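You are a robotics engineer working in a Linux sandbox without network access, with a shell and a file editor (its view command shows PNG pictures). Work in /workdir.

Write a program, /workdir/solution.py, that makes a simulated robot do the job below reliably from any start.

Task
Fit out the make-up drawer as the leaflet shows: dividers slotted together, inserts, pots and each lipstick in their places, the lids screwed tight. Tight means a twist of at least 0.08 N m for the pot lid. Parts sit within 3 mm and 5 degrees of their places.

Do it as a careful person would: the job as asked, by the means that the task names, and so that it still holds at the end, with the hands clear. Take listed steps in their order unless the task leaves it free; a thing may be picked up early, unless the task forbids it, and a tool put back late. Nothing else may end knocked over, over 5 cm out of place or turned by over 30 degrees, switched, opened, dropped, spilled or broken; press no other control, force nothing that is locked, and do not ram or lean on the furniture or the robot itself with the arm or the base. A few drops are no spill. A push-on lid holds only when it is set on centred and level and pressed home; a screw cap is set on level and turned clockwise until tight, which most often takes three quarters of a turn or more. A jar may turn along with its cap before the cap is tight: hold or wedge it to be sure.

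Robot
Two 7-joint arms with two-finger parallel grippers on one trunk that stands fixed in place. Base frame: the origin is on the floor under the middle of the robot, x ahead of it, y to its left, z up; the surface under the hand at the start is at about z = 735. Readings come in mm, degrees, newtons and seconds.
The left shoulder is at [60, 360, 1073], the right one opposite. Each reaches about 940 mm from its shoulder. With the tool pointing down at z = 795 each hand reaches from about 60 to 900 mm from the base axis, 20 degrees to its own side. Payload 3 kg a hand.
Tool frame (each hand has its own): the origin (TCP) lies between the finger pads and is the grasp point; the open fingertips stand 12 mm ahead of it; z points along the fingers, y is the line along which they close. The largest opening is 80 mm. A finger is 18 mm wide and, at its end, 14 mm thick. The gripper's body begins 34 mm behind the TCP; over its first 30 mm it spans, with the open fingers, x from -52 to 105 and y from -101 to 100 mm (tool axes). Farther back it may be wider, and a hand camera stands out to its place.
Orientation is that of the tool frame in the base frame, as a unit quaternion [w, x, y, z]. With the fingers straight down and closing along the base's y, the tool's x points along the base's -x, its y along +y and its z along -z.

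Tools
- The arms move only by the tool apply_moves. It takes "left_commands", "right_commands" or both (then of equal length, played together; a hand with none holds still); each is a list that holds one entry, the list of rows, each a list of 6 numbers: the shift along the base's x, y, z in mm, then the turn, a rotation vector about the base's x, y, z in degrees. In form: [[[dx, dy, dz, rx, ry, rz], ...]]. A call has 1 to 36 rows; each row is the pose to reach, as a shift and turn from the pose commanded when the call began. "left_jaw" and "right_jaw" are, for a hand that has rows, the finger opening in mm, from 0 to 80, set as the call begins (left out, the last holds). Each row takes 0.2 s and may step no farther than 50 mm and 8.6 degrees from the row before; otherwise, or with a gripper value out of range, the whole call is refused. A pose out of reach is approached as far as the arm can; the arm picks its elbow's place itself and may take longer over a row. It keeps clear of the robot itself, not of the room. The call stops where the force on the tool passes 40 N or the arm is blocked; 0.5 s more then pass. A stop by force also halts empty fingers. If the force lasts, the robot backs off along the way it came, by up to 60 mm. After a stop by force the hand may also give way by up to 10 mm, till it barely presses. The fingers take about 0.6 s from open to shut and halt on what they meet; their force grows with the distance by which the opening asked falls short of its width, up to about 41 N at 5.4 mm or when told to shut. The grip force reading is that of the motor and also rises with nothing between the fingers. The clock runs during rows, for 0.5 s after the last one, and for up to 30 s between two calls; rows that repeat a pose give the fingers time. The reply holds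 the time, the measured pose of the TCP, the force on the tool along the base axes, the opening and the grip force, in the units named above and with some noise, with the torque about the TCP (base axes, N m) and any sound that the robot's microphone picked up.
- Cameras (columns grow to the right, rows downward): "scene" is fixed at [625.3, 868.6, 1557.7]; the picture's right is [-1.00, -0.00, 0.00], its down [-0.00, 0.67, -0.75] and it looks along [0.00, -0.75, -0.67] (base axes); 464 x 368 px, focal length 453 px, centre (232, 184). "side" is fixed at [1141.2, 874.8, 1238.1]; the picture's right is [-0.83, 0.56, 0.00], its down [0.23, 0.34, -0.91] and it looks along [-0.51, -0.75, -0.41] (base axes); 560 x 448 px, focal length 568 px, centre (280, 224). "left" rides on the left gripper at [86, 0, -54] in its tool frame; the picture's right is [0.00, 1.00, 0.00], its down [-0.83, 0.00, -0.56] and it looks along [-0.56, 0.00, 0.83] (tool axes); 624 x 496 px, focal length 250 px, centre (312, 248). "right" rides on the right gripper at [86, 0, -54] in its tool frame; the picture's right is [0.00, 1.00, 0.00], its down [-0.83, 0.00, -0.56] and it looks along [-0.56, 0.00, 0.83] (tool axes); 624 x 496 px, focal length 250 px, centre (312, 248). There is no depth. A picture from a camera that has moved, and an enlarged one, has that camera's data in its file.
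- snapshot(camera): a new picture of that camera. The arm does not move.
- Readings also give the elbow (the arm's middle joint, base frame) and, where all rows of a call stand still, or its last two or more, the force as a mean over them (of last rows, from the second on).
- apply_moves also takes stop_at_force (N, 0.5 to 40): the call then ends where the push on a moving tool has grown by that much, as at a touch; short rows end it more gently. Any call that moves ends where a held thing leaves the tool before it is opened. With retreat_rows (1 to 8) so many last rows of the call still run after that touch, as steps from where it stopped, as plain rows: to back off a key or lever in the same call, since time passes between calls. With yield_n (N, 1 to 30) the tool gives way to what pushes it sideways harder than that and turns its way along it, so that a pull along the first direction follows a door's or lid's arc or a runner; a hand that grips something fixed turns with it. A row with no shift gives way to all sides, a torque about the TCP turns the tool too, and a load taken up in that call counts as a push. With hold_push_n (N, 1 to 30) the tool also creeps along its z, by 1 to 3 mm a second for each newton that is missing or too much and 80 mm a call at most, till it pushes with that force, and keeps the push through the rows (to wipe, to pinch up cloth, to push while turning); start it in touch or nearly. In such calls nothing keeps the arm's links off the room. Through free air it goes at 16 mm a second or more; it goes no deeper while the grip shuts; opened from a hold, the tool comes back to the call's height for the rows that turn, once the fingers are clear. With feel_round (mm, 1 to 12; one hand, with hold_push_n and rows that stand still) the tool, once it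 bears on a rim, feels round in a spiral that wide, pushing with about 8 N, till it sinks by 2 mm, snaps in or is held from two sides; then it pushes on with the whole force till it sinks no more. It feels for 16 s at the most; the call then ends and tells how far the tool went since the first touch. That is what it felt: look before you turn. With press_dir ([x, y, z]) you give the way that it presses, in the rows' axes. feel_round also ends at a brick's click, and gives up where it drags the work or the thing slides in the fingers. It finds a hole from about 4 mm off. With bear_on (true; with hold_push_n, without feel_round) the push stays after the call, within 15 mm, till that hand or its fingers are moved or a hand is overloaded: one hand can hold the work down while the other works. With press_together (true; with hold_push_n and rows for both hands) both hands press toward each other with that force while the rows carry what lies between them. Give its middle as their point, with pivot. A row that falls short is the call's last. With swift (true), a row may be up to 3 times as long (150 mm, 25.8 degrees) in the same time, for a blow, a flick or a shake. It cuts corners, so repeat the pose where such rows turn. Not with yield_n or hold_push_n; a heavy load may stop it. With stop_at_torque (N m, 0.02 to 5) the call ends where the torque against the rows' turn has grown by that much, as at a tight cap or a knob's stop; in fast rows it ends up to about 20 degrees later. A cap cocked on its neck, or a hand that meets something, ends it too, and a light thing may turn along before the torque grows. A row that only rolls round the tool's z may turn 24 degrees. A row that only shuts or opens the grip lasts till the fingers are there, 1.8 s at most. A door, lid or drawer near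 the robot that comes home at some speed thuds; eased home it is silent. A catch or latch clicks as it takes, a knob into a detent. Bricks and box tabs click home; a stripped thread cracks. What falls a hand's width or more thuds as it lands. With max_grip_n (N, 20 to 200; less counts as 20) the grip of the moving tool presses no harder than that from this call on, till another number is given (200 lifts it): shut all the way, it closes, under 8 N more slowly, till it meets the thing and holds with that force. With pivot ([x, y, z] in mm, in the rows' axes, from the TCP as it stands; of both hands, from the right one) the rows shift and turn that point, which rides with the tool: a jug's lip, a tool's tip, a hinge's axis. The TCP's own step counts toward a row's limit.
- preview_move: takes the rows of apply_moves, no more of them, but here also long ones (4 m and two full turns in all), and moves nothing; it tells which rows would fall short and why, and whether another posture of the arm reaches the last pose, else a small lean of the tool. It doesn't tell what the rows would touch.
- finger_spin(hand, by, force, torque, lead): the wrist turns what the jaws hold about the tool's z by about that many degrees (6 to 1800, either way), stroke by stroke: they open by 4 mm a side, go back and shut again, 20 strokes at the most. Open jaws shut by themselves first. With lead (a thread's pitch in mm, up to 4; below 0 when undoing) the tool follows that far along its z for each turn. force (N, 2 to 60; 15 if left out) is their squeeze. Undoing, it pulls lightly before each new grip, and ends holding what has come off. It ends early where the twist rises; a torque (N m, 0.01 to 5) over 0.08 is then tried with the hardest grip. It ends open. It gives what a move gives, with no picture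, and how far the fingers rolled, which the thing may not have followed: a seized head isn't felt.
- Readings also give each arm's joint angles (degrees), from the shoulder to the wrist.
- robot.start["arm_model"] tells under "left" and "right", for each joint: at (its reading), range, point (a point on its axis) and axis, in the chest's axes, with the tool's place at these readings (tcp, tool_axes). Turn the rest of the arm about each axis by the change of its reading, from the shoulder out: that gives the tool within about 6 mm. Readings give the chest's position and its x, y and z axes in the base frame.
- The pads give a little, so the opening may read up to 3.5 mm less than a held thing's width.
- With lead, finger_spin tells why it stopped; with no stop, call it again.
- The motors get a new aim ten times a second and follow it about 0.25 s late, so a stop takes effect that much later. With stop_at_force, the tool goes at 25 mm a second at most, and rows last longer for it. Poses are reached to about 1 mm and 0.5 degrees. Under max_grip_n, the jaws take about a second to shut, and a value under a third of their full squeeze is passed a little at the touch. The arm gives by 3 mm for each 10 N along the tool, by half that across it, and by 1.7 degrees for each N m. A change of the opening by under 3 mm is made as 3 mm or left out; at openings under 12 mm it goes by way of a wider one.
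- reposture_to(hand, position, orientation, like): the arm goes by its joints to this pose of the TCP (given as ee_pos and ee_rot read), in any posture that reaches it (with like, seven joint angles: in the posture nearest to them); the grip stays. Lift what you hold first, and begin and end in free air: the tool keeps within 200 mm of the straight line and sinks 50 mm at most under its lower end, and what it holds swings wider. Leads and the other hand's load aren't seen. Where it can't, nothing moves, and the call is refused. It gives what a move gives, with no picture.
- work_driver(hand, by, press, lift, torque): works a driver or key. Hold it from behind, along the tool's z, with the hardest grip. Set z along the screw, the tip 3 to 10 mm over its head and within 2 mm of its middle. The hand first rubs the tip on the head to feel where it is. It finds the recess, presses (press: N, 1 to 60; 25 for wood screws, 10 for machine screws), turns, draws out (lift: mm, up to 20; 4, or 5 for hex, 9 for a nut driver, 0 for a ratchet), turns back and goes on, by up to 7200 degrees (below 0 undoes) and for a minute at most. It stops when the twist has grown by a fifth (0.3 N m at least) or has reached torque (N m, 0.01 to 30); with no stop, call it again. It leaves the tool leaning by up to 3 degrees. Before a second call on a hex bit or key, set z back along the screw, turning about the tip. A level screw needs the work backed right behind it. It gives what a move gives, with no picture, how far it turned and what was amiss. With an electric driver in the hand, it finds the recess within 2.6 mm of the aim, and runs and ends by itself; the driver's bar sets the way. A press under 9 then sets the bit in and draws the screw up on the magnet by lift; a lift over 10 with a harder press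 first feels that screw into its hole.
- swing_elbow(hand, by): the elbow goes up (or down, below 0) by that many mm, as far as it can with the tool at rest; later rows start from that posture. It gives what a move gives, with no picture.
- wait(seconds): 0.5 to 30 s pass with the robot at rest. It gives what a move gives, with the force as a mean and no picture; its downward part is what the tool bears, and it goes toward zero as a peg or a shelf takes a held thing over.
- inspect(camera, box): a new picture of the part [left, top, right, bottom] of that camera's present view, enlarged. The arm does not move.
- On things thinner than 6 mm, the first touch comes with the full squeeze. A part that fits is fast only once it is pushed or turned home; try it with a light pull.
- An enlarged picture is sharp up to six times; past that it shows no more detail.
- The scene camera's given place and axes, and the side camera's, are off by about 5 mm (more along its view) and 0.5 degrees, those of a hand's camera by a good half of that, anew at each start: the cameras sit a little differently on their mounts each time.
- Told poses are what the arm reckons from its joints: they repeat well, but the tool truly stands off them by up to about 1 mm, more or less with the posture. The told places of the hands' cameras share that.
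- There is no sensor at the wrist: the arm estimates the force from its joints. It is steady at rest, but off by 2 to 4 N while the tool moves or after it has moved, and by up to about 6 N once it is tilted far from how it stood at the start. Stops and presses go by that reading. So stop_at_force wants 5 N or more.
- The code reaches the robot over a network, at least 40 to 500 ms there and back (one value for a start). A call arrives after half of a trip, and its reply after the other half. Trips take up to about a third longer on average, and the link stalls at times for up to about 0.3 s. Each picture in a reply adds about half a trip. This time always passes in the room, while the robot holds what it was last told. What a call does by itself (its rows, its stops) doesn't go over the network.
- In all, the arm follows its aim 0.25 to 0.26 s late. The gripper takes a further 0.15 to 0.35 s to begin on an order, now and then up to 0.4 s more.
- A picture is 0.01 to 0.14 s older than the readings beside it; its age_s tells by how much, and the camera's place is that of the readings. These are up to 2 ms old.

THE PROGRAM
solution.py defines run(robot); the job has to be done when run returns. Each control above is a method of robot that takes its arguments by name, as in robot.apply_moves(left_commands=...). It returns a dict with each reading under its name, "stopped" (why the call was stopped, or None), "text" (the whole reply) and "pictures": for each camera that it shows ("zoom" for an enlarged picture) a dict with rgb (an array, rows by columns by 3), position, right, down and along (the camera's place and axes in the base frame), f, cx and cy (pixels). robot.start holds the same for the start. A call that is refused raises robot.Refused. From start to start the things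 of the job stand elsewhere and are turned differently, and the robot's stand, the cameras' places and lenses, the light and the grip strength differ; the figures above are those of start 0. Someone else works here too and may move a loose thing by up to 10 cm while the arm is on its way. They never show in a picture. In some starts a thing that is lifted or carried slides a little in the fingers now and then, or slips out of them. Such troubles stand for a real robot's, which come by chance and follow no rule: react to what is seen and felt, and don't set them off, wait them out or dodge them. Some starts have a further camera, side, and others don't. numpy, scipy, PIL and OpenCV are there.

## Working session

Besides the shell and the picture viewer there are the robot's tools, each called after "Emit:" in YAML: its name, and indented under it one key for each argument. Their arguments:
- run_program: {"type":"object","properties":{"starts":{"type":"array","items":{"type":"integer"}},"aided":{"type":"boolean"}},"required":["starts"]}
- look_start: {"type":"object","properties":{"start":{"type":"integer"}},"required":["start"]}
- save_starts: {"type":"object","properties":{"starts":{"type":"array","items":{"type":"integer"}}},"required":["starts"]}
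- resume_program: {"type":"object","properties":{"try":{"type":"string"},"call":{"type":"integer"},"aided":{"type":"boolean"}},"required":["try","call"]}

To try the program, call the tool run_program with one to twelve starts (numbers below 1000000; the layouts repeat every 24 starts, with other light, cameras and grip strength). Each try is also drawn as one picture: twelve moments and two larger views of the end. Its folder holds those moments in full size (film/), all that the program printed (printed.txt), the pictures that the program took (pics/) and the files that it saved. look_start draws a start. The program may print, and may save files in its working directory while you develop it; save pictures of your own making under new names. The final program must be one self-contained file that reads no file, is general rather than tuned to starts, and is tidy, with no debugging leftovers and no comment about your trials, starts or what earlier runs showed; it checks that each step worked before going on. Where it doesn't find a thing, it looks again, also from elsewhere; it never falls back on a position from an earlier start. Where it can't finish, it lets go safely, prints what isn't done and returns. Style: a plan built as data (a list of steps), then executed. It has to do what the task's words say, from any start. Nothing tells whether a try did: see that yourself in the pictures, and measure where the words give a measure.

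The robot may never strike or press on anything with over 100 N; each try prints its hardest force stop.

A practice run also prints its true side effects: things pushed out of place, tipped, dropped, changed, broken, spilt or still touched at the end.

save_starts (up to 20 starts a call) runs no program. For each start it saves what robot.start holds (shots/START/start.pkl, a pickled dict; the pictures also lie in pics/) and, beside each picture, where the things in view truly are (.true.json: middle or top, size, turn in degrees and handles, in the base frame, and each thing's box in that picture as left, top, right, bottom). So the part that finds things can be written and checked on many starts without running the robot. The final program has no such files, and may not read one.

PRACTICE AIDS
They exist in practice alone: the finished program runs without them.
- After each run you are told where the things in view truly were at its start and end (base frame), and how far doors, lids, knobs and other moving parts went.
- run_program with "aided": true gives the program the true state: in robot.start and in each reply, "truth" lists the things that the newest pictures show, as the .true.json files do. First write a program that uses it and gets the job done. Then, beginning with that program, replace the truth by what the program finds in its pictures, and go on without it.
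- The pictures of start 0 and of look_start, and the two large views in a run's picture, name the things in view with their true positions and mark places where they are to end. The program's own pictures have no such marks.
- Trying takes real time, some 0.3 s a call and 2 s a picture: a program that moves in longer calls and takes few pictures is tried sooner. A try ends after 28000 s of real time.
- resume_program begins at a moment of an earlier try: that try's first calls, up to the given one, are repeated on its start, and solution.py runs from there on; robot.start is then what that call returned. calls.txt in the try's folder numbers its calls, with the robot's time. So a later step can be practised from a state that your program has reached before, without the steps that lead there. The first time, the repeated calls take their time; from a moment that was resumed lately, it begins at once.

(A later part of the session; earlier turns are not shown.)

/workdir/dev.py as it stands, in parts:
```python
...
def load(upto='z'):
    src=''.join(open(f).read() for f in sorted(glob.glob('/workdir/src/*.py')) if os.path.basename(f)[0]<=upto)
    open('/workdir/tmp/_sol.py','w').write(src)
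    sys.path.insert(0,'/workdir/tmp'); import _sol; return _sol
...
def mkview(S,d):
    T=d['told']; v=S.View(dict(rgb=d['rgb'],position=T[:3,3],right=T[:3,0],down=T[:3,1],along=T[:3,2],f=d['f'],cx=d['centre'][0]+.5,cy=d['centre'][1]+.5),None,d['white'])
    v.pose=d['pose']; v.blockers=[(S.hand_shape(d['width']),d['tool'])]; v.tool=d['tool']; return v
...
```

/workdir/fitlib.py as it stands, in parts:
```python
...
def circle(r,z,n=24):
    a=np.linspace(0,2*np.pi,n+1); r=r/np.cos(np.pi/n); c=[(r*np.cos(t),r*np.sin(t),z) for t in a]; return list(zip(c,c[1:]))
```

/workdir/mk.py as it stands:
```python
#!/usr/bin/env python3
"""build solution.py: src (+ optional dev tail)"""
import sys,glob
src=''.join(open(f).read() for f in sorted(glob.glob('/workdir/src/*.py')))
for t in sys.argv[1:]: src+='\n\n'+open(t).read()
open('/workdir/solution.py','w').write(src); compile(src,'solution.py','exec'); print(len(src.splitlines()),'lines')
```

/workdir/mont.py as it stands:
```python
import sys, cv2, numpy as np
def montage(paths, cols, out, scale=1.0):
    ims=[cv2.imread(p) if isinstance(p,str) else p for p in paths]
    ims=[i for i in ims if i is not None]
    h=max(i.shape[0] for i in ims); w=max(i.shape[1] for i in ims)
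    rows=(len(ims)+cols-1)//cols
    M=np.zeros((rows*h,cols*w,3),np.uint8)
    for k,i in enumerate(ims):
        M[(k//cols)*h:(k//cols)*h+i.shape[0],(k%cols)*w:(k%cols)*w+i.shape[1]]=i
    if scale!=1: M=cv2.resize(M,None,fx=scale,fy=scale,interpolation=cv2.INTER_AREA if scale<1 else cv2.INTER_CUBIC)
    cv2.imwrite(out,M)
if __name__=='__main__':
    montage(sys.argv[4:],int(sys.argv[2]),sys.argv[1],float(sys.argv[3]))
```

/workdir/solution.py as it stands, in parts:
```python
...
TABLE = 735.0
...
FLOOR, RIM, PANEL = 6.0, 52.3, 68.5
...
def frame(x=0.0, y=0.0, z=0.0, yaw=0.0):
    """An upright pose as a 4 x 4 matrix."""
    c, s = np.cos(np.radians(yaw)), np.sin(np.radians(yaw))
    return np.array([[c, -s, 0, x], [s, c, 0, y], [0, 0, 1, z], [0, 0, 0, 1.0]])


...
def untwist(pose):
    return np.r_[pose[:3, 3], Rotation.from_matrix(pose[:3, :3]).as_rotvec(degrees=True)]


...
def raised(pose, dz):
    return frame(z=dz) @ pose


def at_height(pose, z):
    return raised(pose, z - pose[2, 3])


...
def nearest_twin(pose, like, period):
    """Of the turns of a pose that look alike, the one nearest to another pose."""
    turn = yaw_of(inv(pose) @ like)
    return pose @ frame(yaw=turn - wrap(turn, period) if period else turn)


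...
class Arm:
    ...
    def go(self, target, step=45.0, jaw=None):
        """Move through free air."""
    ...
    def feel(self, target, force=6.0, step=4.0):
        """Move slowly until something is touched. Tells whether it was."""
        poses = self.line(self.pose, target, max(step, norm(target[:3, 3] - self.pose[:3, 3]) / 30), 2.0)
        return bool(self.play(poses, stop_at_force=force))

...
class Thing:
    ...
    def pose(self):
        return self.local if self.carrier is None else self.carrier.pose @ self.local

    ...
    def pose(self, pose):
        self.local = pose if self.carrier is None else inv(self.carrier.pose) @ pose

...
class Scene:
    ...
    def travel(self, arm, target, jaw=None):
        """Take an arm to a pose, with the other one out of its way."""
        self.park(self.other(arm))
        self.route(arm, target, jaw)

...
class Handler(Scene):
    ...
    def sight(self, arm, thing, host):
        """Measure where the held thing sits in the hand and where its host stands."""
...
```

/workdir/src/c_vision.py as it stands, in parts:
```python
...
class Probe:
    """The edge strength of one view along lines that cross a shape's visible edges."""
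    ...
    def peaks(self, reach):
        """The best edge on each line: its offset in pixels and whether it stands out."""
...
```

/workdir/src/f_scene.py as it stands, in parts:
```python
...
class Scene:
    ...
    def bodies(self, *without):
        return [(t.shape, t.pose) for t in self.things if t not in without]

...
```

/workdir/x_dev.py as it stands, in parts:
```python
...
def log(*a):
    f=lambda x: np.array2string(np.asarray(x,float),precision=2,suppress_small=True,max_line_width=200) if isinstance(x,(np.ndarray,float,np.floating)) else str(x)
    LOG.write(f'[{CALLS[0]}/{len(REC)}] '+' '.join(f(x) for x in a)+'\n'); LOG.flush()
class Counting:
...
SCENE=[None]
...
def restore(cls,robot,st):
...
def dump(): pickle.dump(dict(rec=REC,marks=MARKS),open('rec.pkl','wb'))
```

```bash
cd /workdir && cat runs/015_start12/log.txt; tail -3 runs/015_start12/calls.txt | cut -c1-200
```

```text
[77/22] == mark stock
[80/22] way left 0. 0. 18 13 0
[83/23] relook long divider [-0.07  0.09 -0.   -0.    0.    0.02] 0.86 142
[85/24] relook long divider [-0.28 -0.02 -0.    0.    0.   -0.02] 0.86 137
[87/24] grip long divider 3.4 [ 0.    0.36 -0.2   0.02 -0.23  0.19]
[88/24] == mark picked1
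[93/26] sight [   0.36    0.66   31.41   -0.27 -179.74    0.05] 0.9 183 | [ 1.05  0.81 -0.06  0.   -0.11  0.06] 0.84 1196
[93/26] miss [1.22 2.02] 25.31
[96/28] sight [   0.43    0.36   31.33    0.17 -179.73    0.02] 0.85 183 | [-0.21  0.08 -0.37 -0.02 -0.19 -0.03] 0.87 1064
[96/28] miss [0.03 0.96] 0.58
[99/30] sight [   0.44    0.37   31.28    0.12 -179.69   -0.01] 0.89 186 | [-0.07 -0.06 -0.51 -0.01 -0.19  0.  ] 0.86 1054
[99/30] miss [0.3  0.46] 0.1
[102/32] sight [   0.09    0.27   31.28    0.21 -179.64   -0.03] 0.84 182 | [-0.04 -0.01 -0.46 -0.03 -0.17  0.02] 0.86 1054
[102/32] miss [0.18 0.92] -0.06
[105/34] sight [   0.53    0.39   31.19    0.08 -179.64   -0.05] 0.84 186 | [-0.18  0.26 -0.36 -0.03 -0.17 -0.02] 0.88 1050
[105/34] miss [0.38 0.67] -0.05
[108/36] sight [   0.59    0.29   31.13    0.18 -179.62   -0.07] 0.88 186 | [ 0.15 -0.16 -0.17  0.02 -0.17 -0.  ] 0.87 1056
[108/36] miss [0.33 0.84] -0.12
[111/38] sight [   0.63    0.28   31.08    0.17 -179.6    -0.09] 0.9 186 | [ 0.05  0.04 -0.35 -0.02 -0.18  0.  ] 0.86 1055
[111/38] miss [0.46 1.  ] -0.09
[114/40] sight [   0.65    0.31   31.03    0.14 -179.57   -0.1 ] 0.91 186 | [ 0.15 -0.1  -0.37 -0.02 -0.17  0.03] 0.87 1056
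[114/40] miss [0.08 0.98] -0.06
[116/40]    stopped: stopped in row 15 (left hand): the force on the tool changed by as much as was asked; the commanded pose now lies on the row's line, as far along as the tool go
[116/40] down True 0.75 [0.4 0.6 3.1] [0.07 0.18 0.  ]
[120/42] check long divider [ 1.07 -0.03  0.42 -0.02  0.14  0.33] 0.66 252
[120/42] == mark put2
[121/42] way left 0. 0. 18 13 0
[125/43] relook long divider [ 0.03  0.13  0.   -0.   -0.   -0.02] 0.86 141
[127/44] relook long divider [-0.15  0.03  0.    0.   -0.   -0.04] 0.98 137
[129/44] grip long divider 3.4 [-0.47  0.16  0.3   0.03 -0.34  0.18]
[130/44] == mark picked3
[135/46] sight [   0.07    0.57   30.94   -0.25 -179.62    0.05] 0.93 182 | [-0.24 -0.03 -0.22 -0.05 -0.16  0.02] 0.85 1206
[135/46] miss [1.49 0.98] 24.98
[138/48] sight [   0.23    0.51   30.9    -0.07 -179.59    0.03] 0.8 182 | [-0.1   0.33 -0.14 -0.17 -0.13  0.09] 0.85 1074
[138/48] miss [0.08 1.7 ] 0.37
[141/50] sight [   0.29    0.48   30.86   -0.05 -179.54    0.  ] 0.91 182 | [-0.08 -0.1  -0.26 -0.18 -0.11  0.01] 0.86 1060
[141/50] miss [0.07 0.45] -0.25
[144/52] sight [   0.33    0.47   30.78   -0.05 -179.5    -0.02] 0.92 182 | [-0.06 -0.   -0.28 -0.18 -0.13 -0.  ] 0.87 1058
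[144/52] miss [0.08 0.45] -0.16
[147/54] sight [   0.35    0.41   30.69    0.03 -179.51   -0.04] 0.92 182 | [ 0.25  0.09 -0.17 -0.15 -0.14 -0.01] 0.86 1056
[147/54] miss [0.16 0.25] -0.12
[150/56] sight [   0.43    0.4    30.67    0.03 -179.46   -0.07] 0.92 182 | [ 0.07  0.23 -0.35 -0.16 -0.11  0.01] 0.84 1064
[150/56] miss [0.28 0.31] 0.88
[153/58] sight [   0.5     0.47   30.6    -0.09 -179.4    -0.09] 0.87 182 | [-0.16 -0.41 -0.16 -0.16 -0.11  0.01] 0.84 1062
[153/58] miss [0.47 0.7 ] -0.27
[156/60] sight [   0.54    0.43   30.54   -0.03 -179.36   -0.12] 0.88 182 | [ 0.02 -0.03 -0.14 -0.16 -0.12 -0.  ] 0.84 1062
[156/60] miss [0.32 0.79] -0.14
[158/60]    stopped: stopped in row 15 (left hand): the force on the tool changed by as much as was asked; the commanded pose now lies on the row's line, as far along as the tool go
[158/60] down True 0.41 [ 0.3 -0.5  2.5] [0.31 0.06 0.03]
[162/62] check long divider [-1.06 -0.09  0.29 -0.01  0.53  0.23] 0.67 256
[162/62] == mark put4
[163/62] way left 0. 0. 18 13 0
[167/63] relook short divider [-0.36 -0.07 -0.    0.    0.    0.02] 0.94 124
[169/64] relook short divider [ 0.03 -0.07 -0.    0.    0.   -0.04] 0.95 123
[171/64] grip short divider 3. [-0.88 -0.34 -0.    0.01 -0.11  0.11]
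[172/64] == mark picked5
[177/66] sight [  -9.55    0.7    31.24   -0.11 -179.88    0.01] 0.85 182 | [ 0.51  0.07 -0.08  0.12 -0.02 -0.17] 0.82 988
[177/66] miss [0.26 0.66] 24.58
[180/68] sight [  -8.57    0.67   31.22   -0.1  -179.83    0.02] 0.97 169 | [ 0.12 -0.06  0.    0.11 -0.06  0.02] 0.84 850
[180/68] miss [1.03 0.34] 0.21
[183/70] sight [ -10.28    0.63   31.2    -0.09 -179.76    0.02] 0.87 182 | [-0.05  0.02 -0.09  0.13 -0.08  0.  ] 0.85 863
[183/70] miss [1.94 0.15] 0.23
[186/72] sight [  -9.12    0.7    31.2    -0.06 -179.73    0.07] 0.96 166 | [ 0.02 -0.05 -0.24  0.12 -0.06 -0.  ] 0.86 853
[186/72] miss [1.28 0.65] 0.21
[189/74] sight [  -8.26    0.72   31.19   -0.11 -179.67    0.07] 0.98 168 | [-0.17  0.07 -0.12  0.12 -0.04  0.01] 0.84 848
[189/74] miss [0.93 0.43] -0.66
[192/76] sight [  -7.35    0.63   31.18   -0.1  -179.61    0.04] 0.97 169 | [ 0.25 -0.11 -0.33  0.12 -0.07 -0.02] 0.84 858
[192/76] miss [0.51 0.28] 0.37
[195/78] sight [  -7.37    0.72   31.06   -0.03 -179.65    0.14] 0.91 182 | [-0.25  0.15 -0.2   0.13 -0.07  0.03] 0.86 866
[195/78] miss [0.5  0.79] 0.38
[198/80] sight [  -9.47    0.7    31.06   -0.09 -179.61    0.19] 0.93 182 | [ 0.01 -0.06 -0.05  0.12 -0.08  0.01] 0.86 866
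[198/80] miss [1.97 0.27] -0.26
[200/80]    stopped: stopped in row 15 (left hand): the force on the tool changed by as much as was asked; the commanded pose now lies on the row's line, as far along as the tool go
[200/80] down True 0.64 [0.2 0.  2.8] [ 0.02  0.04 -0.01]
[204/82] check short divider [-3.01  0.04  5.14  0.03  0.2  -0.08] 0.96 188
[204/82] == mark put6
[205/82] way left 0. 0. 18 13 0
[209/83] relook short divider [-0.6  -0.01 -0.    0.    0.   -0.03] 0.92 125
[211/84] relook short divider [ 0.27  0.06 -0.    0.    0.   -0.04] 0.95 123
[213/84] grip short divider 3. [-0.04  0.23 -0.6   0.14 -0.22 -0.47]
[214/84] == mark picked7
[219/86] sight [ -10.2     0.63   31.88    0.03 -179.71    0.22] 0.93 182 | [-0.2   0.01 -0.37  0.12 -0.06  0.08] 0.84 1092
[219/86] miss [0.66 2.34] 24.97
[222/88] sight [  -9.09    0.73   31.86   -0.06 -179.63    0.23] 0.96 170 | [ 0.09 -0.12  0.01  0.14 -0.09 -0.02] 0.84 902
[222/88] miss [0.67 0.4 ] 0.08
[225/90] sight [  -8.18    0.76   31.58   -0.07 -179.77    0.27] 1. 175 | [-0.05  0.08 -0.19  0.18 -0.1   0.01] 0.84 908
[225/90] miss [0.83 0.21] 0.34
[228/92] sight [  -7.76    0.79   31.4     0.02 -179.85    0.38] 0.99 180 | [ 0.01  0.05 -0.22  0.15 -0.07 -0.02] 0.84 921
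[228/92] miss [0.56 0.58] 0.04
[231/94] sight [ -10.1     0.79   31.4     0.02 -179.8     0.44] 0.92 182 | [-0.14 -0.02 -0.27  0.17 -0.06  0.  ] 0.85 934
[231/94] miss [2.4  0.33] -0.05
[234/96] sight [  -8.95    0.84   31.4    -0.04 -179.76    0.51] 1. 166 | [-0.05  0.15 -0.19  0.13 -0.07 -0.01] 0.82 904
[234/96] miss [1.2  0.07] -0.05
[237/98] sight [ -10.13    0.82   31.39   -0.01 -179.68    0.57] 0.96 182 | [ 0.15 -0.25 -0.31  0.17 -0.08  0.01] 0.83 905
[237/98] miss [1.43 0.36] 0.04
[240/100] sight [  -9.54    0.85   31.39   -0.04 -179.67    0.62] 0.99 182 | [ 0.07  0.36 -0.23  0.17 -0.07  0.  ] 0.84 896
[240/100] miss [1.06 0.2 ] -0.22
[242/100]    stopped: stopped in row 15 (left hand): the force on the tool changed by as much as was asked; the commanded pose now lies on the row's line, as far along as the tool go
[242/100] down True 0.6 [0.5 0.6 2.3] [0.05 0.17 0.14]
[246/102] check short divider [-3.01 -0.73  8.54  0.05  0.31 -0.07] 0.92 184
[246/102] == mark put8
[247/102] way left 0. 0. 18 13 0
[251/103] relook short divider [-0.6  -0.09  0.    0.   -0.    0.08] 0.85 124
[253/104] relook short divider [ 0.35  0.06 -0.    0.    0.   -0.03] 0.94 124
[255/104] grip short divider 3.2 [-0.22 -0.48  0.5  -0.09 -0.24 -0.17]
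[256/104] == mark picked9
[261/106] sight [ -11.39    0.6    30.83   -0.08 -179.71   -0.13] 0.96 178 | [ 0.   -0.6  -0.14  0.11 -0.02  0.05] 0.88 869
[261/106] miss [1.3  0.74] 25.24
[264/108] sight [ -10.36    0.64   30.82   -0.01 -179.63   -0.05] 0.97 173 | [ 0.16  0.17 -0.41  0.1  -0.04 -0.01] 0.82 747
[264/108] miss [1.24 0.44] 0.58
[267/110] sight [  -9.16    0.64   30.81   -0.1  -179.58   -0.04] 0.96 170 | [ 0.07  0.04 -0.29  0.09 -0.04 -0.  ] 0.82 747
[267/110] miss [0.97 0.24] -0.31
[270/112] sight [  -9.29    0.7    30.81   -0.03 -179.56    0.06] 0.99 182 | [-0.11 -0.08 -0.33  0.1  -0.05 -0.  ] 0.84 758
[270/112] miss [0.97 0.69] -0.34
[273/114] sight [  -7.84    0.66   30.79   -0.1  -179.48    0.06] 0.99 163 | [-0.04  0.08 -0.35  0.11 -0.03  0.01] 0.82 757
[273/114] miss [0.82 0.26] 0.78
[276/116] sight [  -9.72    0.69   30.78   -0.08 -179.4     0.03] 0.9 182 | [-0.02 -0.04 -0.19  0.11 -0.02  0.  ] 0.83 770
[276/116] miss [2.4  0.21] -0.37
[279/118] sight [  -9.24    0.69   30.77   -0.1  -179.38    0.03] 0.95 182 | [ 0.05 -0.11 -0.47  0.12 -0.02 -0.  ] 0.84 754
[279/118] miss [1.13 0.46] 0.06
[282/120] sight [  -8.8     0.7    30.77   -0.02 -179.32    0.14] 1. 182 | [-0.12  0.06 -0.36  0.1  -0.04  0.01] 0.83 756
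[282/120] miss [0.82 0.93] -0.08
[284/120] down False 0.44 [-1.3  0.2  7. ] [0.   0.24 0.06]
[288/122] check short divider [-3.   -0.02  9.47  0.03  0.15 -0.11] 0.97 184
[288/122] == mark put10
286 293.8 s apply_moves
287 293.8 s snapshot
288 293.9 s inspect
```

```bash
cd /workdir && cat >> dev.py <<'E'
def load_rec(S,run):
    ns=S.__dict__
    if 'restore' not in ns:
        cwd=os.getcwd(); os.chdir('/workdir/tmp'); exec(open('/workdir/x_dev.py').read(),ns); os.chdir(cwd)
        ns['log']=lambda *a: print(*[np.round(x,2) if isinstance(x,(np.ndarray,float)) else x for x in a])
    d=pickle.load(open(f'/workdir/runs/{run}/rec.pkl','rb'))
    def view(i):
        r=dict(d['rec'][i]); r['rgb']=cv2.imdecode(r['jpg'],1); v=mkview(S,r); v.side=r['side']; return v
    def scene(i):
        st=d['rec'][i]['state'] if isinstance(i,int) else d['marks'][i][1]
        return S.restore(getattr(S,'Job',S.Handler),None,st)
    return d,view,scene
def draw(S,sc,v,names=None):
    im=np.ascontiguousarray(v.rgb[...,::-1]).copy()
    for t in sc.things:
        if names and not any(n in t.kind.name for n in names): continue
        pr=S.Probe(v,t.shape,t.pose,1.0,sc.bodies(t))
        if not pr.count: continue
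        m,ok=pr.peaks(1.0)
        for uv,mm,o,s_ in zip(pr.uv,m,ok,pr.scale):
            cv2.circle(im,tuple((uv*16).round().astype(int)),14,(0,255,0) if o and abs(mm/s_)<np.hypot(.45,.5/s_) else (0,0,255),-1,cv2.LINE_AA,4)
    return im
E
cat > show.py <<'E'
"""show.py run scale names i j k ... : pictures i with the state known at that picture"""
from dev import *; S=load()
from mont import montage
run,scale,names=sys.argv[1],float(sys.argv[2]),sys.argv[3]
d,view,scene=load_rec(S,run)
ims=[]
for a in sys.argv[4:]:
    i=int(a); v=view(i); im=draw(S,scene(i),v,None if names=='all' else names.split(',')); cv2.putText(im,a,(5,20),0,.7,(0,255,255),2); ims.append(im)
montage(ims,2 if len(ims)<5 else 3,'/workdir/tmp/a.png',scale)
E
python3 show.py 015_start12 1.0 divider,drawer 30 31 70 71 120 121
```

```text
(no output)
```

View /workdir/tmp/a.png

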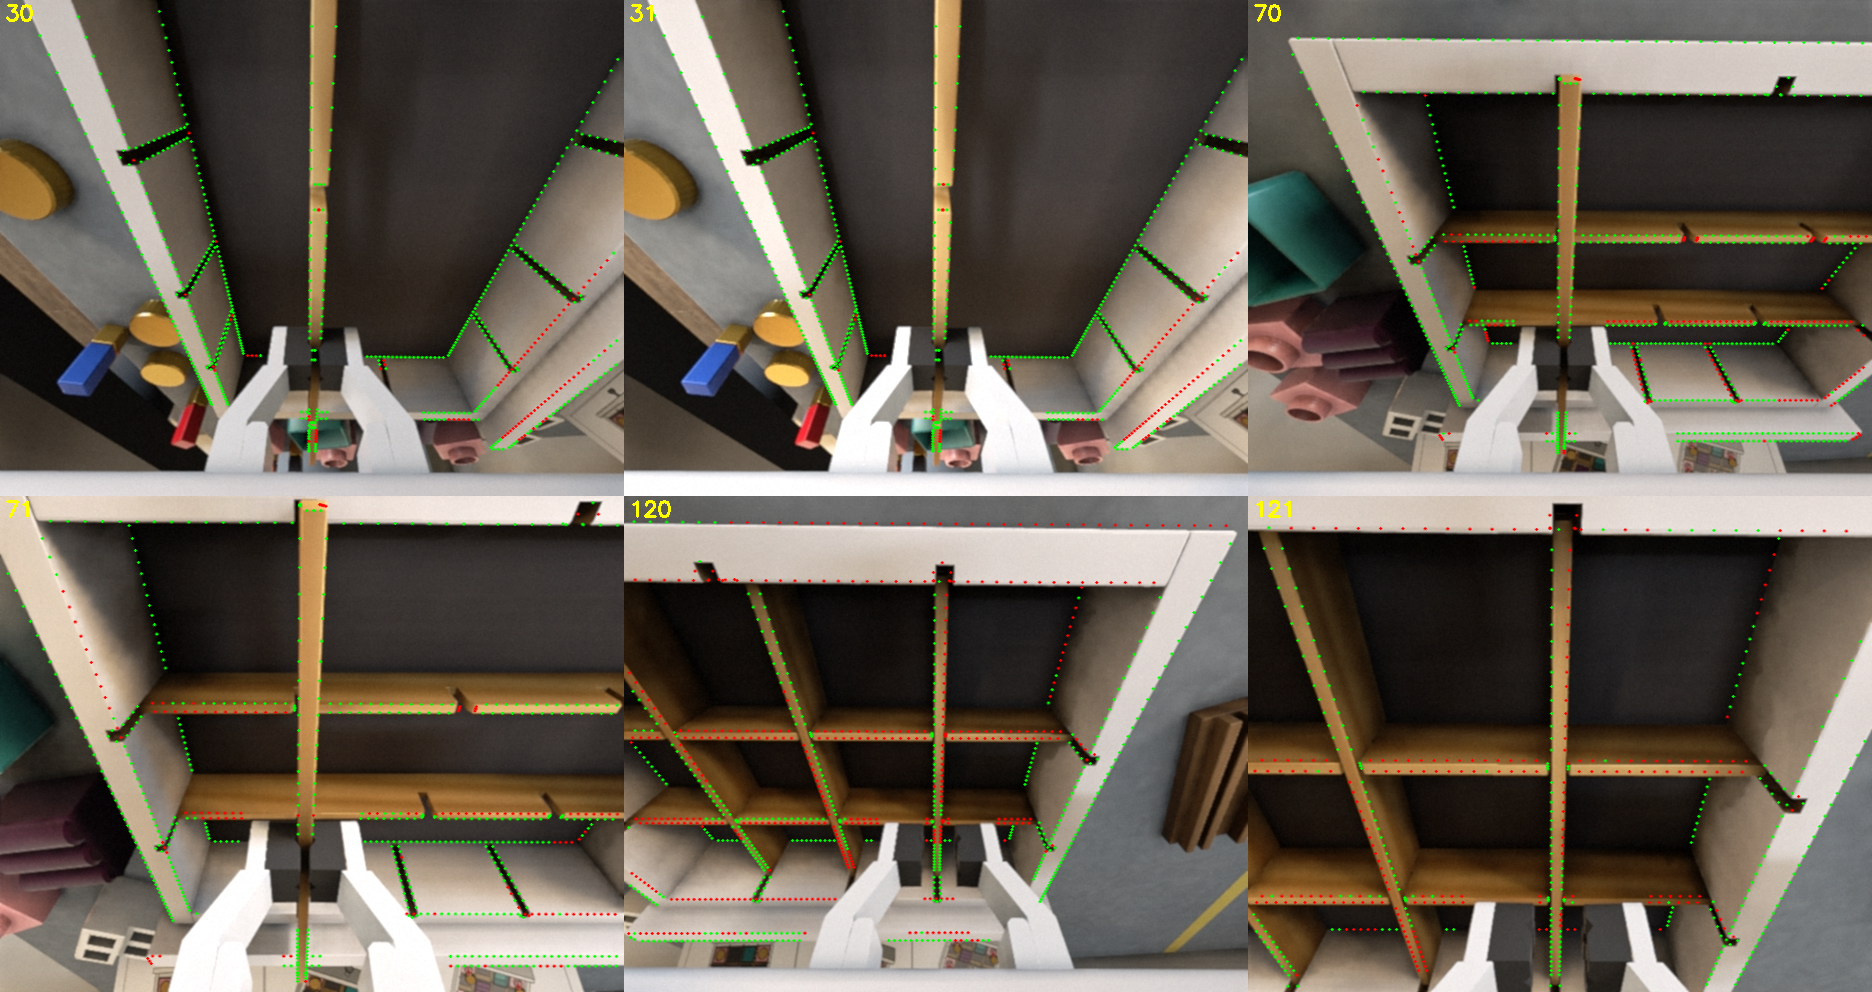

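```bash
cd /workdir && cat > mkres.py <<'E'
"""mkres.py run mark tail : solution.py that restores the marked state; prints the call to resume from"""
import sys,pickle,base64,subprocess
run,mark,tail=sys.argv[1:4]
d=pickle.load(open(f'/workdir/runs/{run}/rec.pkl','rb')); call,st=d['marks'][mark]
open('/workdir/tmp/_state.py','w').write(f'STATE=pickle.loads(base64.b64decode({base64.b64encode(pickle.dumps(st))!r}))\nCALLS[0]={call}\n')
subprocess.run(['python3','/workdir/mk.py','/workdir/x_dev.py','/workdir/tmp/_state.py',tail]); print('resume',run,'call',call)
E
cat > x_b.py <<'E'
def run(robot):
    try:
        sc=restore(Handler,Counting(robot),STATE); SCENE[0]=sc; arm=sc.arms[0]; t=sc.load(arm); host=sc.drawer
        g=frame(0,32,FLOOR)
        sc.travel(arm,at_height(nearest_twin(host.pose@g,t.pose,180),TABLE+80)@inv(t.local)); sc.sight(arm,t,host)
        local=t.local.copy()
        for dx,dy,dyaw in [(0,0,0),(0,.6,0),(0,1.0,0),(0,1.5,0),(0,2,0),(0,-1,0),(0,-1.5,0),(1,0,0),(1.6,0,0),(2.5,0,0),(-1.5,0,0),(0,0,.5),(0,0,.8),(0,.8,.4)]:
            goal=nearest_twin(host.pose@g,t.pose,180)@frame(z=RIM+3-FLOOR)
            arm.go(goal@frame(dx,dy,0,dyaw)@inv(t.local),8)
            t.local=local.copy(); sc.sight(arm,t,host)
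            goal=nearest_twin(host.pose@g,t.pose,180)@frame(z=RIM+3-FLOOR)
            e=untwist(inv(goal)@t.pose); z0=arm.pose[2,3]; f0=arm.force
            hit=arm.feel(raised(arm.pose,-14),7)
            log('TRY',(dx,dy,dyaw),'along %.2f ends %.2f %.2f'%(e[0],e[1]+129*np.radians(e[5]),e[1]-129*np.radians(e[5])),'hit',hit,'went %.1f'%(z0-arm.pose[2,3]),arm.force-f0,arm.moment)
            arm.go(at_height(arm.pose,z0+3),8)
    except Exception: log(traceback.format_exc())
    dump()
E
python3 mkres.py 015_start12 picked1 x_b.py; sed -n 86,90p runs/015_start12/calls.txt
```

```text
1231 lines
resume 015_start12 call 88
86 111.1 s apply_moves
87 113.0 s apply_moves
88 114.8 s apply_moves
89 116.2 s apply_moves
90 120.1 s apply_moves
```

Emit:
resume_program:
  try: "015_start12"
  call: 88

```text
start 12: the program ran to its end; ended at 191 s after 79 calls; force stops 0; side effects: long divider is still touched; picture: runs/016_start12/film.png
truly, at the start (base frame, mm): make-up drawer middle [543.0, 454.0, 769.0], turned 80.0 degrees; long divider middle [567.0, 836.0, 759.0], turned 11.0 degrees; long divider middle [574.0, 801.0, 759.0], turned 11.0 degrees; short divider middle [580.0, 767.0, 759.0], turned 11.0 degrees; short divider middle [587.0, 733.0, 759.0], turned 11.0 degrees; short divider middle [594.0, 698.0, 759.0], turned 11.0 degrees; lipstick stand middle [665.0, 230.0, 755.0], turned 143.0 degrees; ring pad middle [552.0, 246.0, 755.0], turned -90.0 degrees; pin caddy middle [463.0, 238.0, 754.0], turned -85.0 degrees; red lipstick middle [337.0, 285.0, 760.0], turned -148.0 degrees; orange lipstick middle [371.0, 103.0, 760.0], turned -83.0 degrees; black lipstick middle [412.0, 120.0, 760.0], turned -177.0 degrees; blue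 lipstick middle [308.0, 396.0, 760.0], turned -113.0 degrees; square pot middle [373.0, 184.0, 753.0], turned -80.0 degrees; square pot middle [468.0, 154.0, 753.0], turned -99.0 degrees; square pot middle [544.0, 172.0, 753.0], turned -92.0 degrees
truly, at the end (base frame, mm): make-up drawer middle [543.0, 454.0, 769.0], turned 80.0 degrees; long divider middle [567.0, 836.0, 759.0], turned 11.0 degrees; long divider middle [491.0, 466.0, 808.0], turned 80.0 degrees; short divider middle [580.0, 768.0, 759.0], turned 11.0 degrees; short divider middle [587.0, 733.0, 759.0], turned 11.0 degrees; short divider middle [593.0, 699.0, 759.0], turned 11.0 degrees; lipstick stand middle [665.0, 230.0, 755.0], turned 143.0 degrees; ring pad middle [552.0, 246.0, 755.0], turned -90.0 degrees; pin caddy middle [463.0, 238.0, 754.0], turned -85.0 degrees; red lipstick middle [337.0, 285.0, 760.0], turned -148.0 degrees; orange lipstick middle [371.0, 103.0, 760.0], turned -83.0 degrees; black lipstick middle [412.0, 120.0, 760.0], turned -177.0 degrees; blue lipstick middle [308.0, 396.0, 760.0], turned -113.0 degrees; square pot middle [373.0, 184.0, 753.0], turned -80.0 degrees; square pot middle [468.0, 154.0, 753.0], turned -99.0 degrees; square pot middle [544.0, 172.0, 753.0], turned -92.0 degrees
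```

```bash
cd /workdir && grep -E "TRY|Trace|Error|sound" runs/016_start12/log.txt | cut -c1-200; grep sight runs/016_start12/log.txt | tail -3
```

```text
[101/4] TRY (0, 0, 0) along 0.25 ends 0.59 -0.59 hit False went 14.9 [ 0.9  0.6 -0.2] [0.06 0.17 0.12]
[106/6] TRY (0, 0.6, 0) along 0.36 ends -0.56 0.75 hit False went 14.5 [ 1.  -1.2  1.2] [0.07 0.2  0.12]
[111/8] TRY (0, 1.0, 0) along 0.08 ends 0.15 1.17 hit False went 14.0 [ 0.   0.8 -0.1] [-0.11 -0.02  0.13]
[116/10] TRY (0, 1.5, 0) along -0.10 ends 1.23 -0.03 hit False went 13.5 [0.  0.5 2. ] [-0.04  0.03  0.02]
[121/12] TRY (0, 2, 0) along -0.64 ends 0.14 1.45 hit False went 14.8 [ 0.8 -0.4  1.3] [0.11 0.04 0.17]
[126/14] TRY (0, -1, 0) along -0.12 ends -1.55 -0.54 hit False went 13.3 [1.2 0.  1.2] [0.09 0.04 0.07]
[131/16] TRY (0, -1.5, 0) along -1.68 ends -3.31 -1.06 hit False went 14.6 [-0.5  0.2  0.7] [ 0.02 -0.01 -0.06]
[136/18] TRY (1, 0, 0) along 1.13 ends -0.81 -1.69 hit False went 14.3 [0.2 0.9 1. ] [ 0.1  -0.05  0.07]
[141/20] TRY (1.6, 0, 0) along 1.76 ends -1.73 -0.73 hit False went 14.1 [-0.9 -0.7  1.8] [-0.02 -0.08 -0.03]
[146/22] TRY (2.5, 0, 0) along 2.58 ends -0.10 -1.44 hit False went 14.2 [-1.  -0.2  1.9] [ 0.05 -0.11  0.  ]
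[151/24] TRY (-1.5, 0, 0) along -0.86 ends -0.93 0.03 hit False went 14.8 [-1.2 -1.1  1.5] [0.17 0.05 0.1 ]
[156/26] TRY (0, 0, 0.5) along 0.05 ends -0.06 -1.27 hit False went 13.8 [0.9 2.8 2. ] [-0.03  0.07  0.16]
[161/28] TRY (0, 0, 0.8) along 1.07 ends 1.02 -1.96 hit False went 13.7 [0.6 0.2 1. ] [-0.02  0.15  0.08]
[166/30] TRY (0, 0.8, 0.4) along 0.01 ends 1.35 -1.38 hit False went 14.6 [-1.  -0.1  1. ] [ 0.07 -0.03  0.16]
[155/26] sight [   1.62    0.47   31.46   -0.14 -179.68   -0.02] 0.87 186 | [ 0.08  0.07 -0.31 -0.05  0.01 -0.  ] 0.87 1086
[160/28] sight [   1.62    0.49   31.43   -0.17 -179.72   -0.01] 0.82 186 | [-0.72 -0.15 -0.16 -0.06 -0.01  0.13] 0.89 1092
[165/30] sight [   1.61    0.47   31.5    -0.11 -179.69   -0.  ] 0.83 186 | [ 0.05 -0.01 -0.12 -0.04  0.01  0.01] 0.85 1102
```

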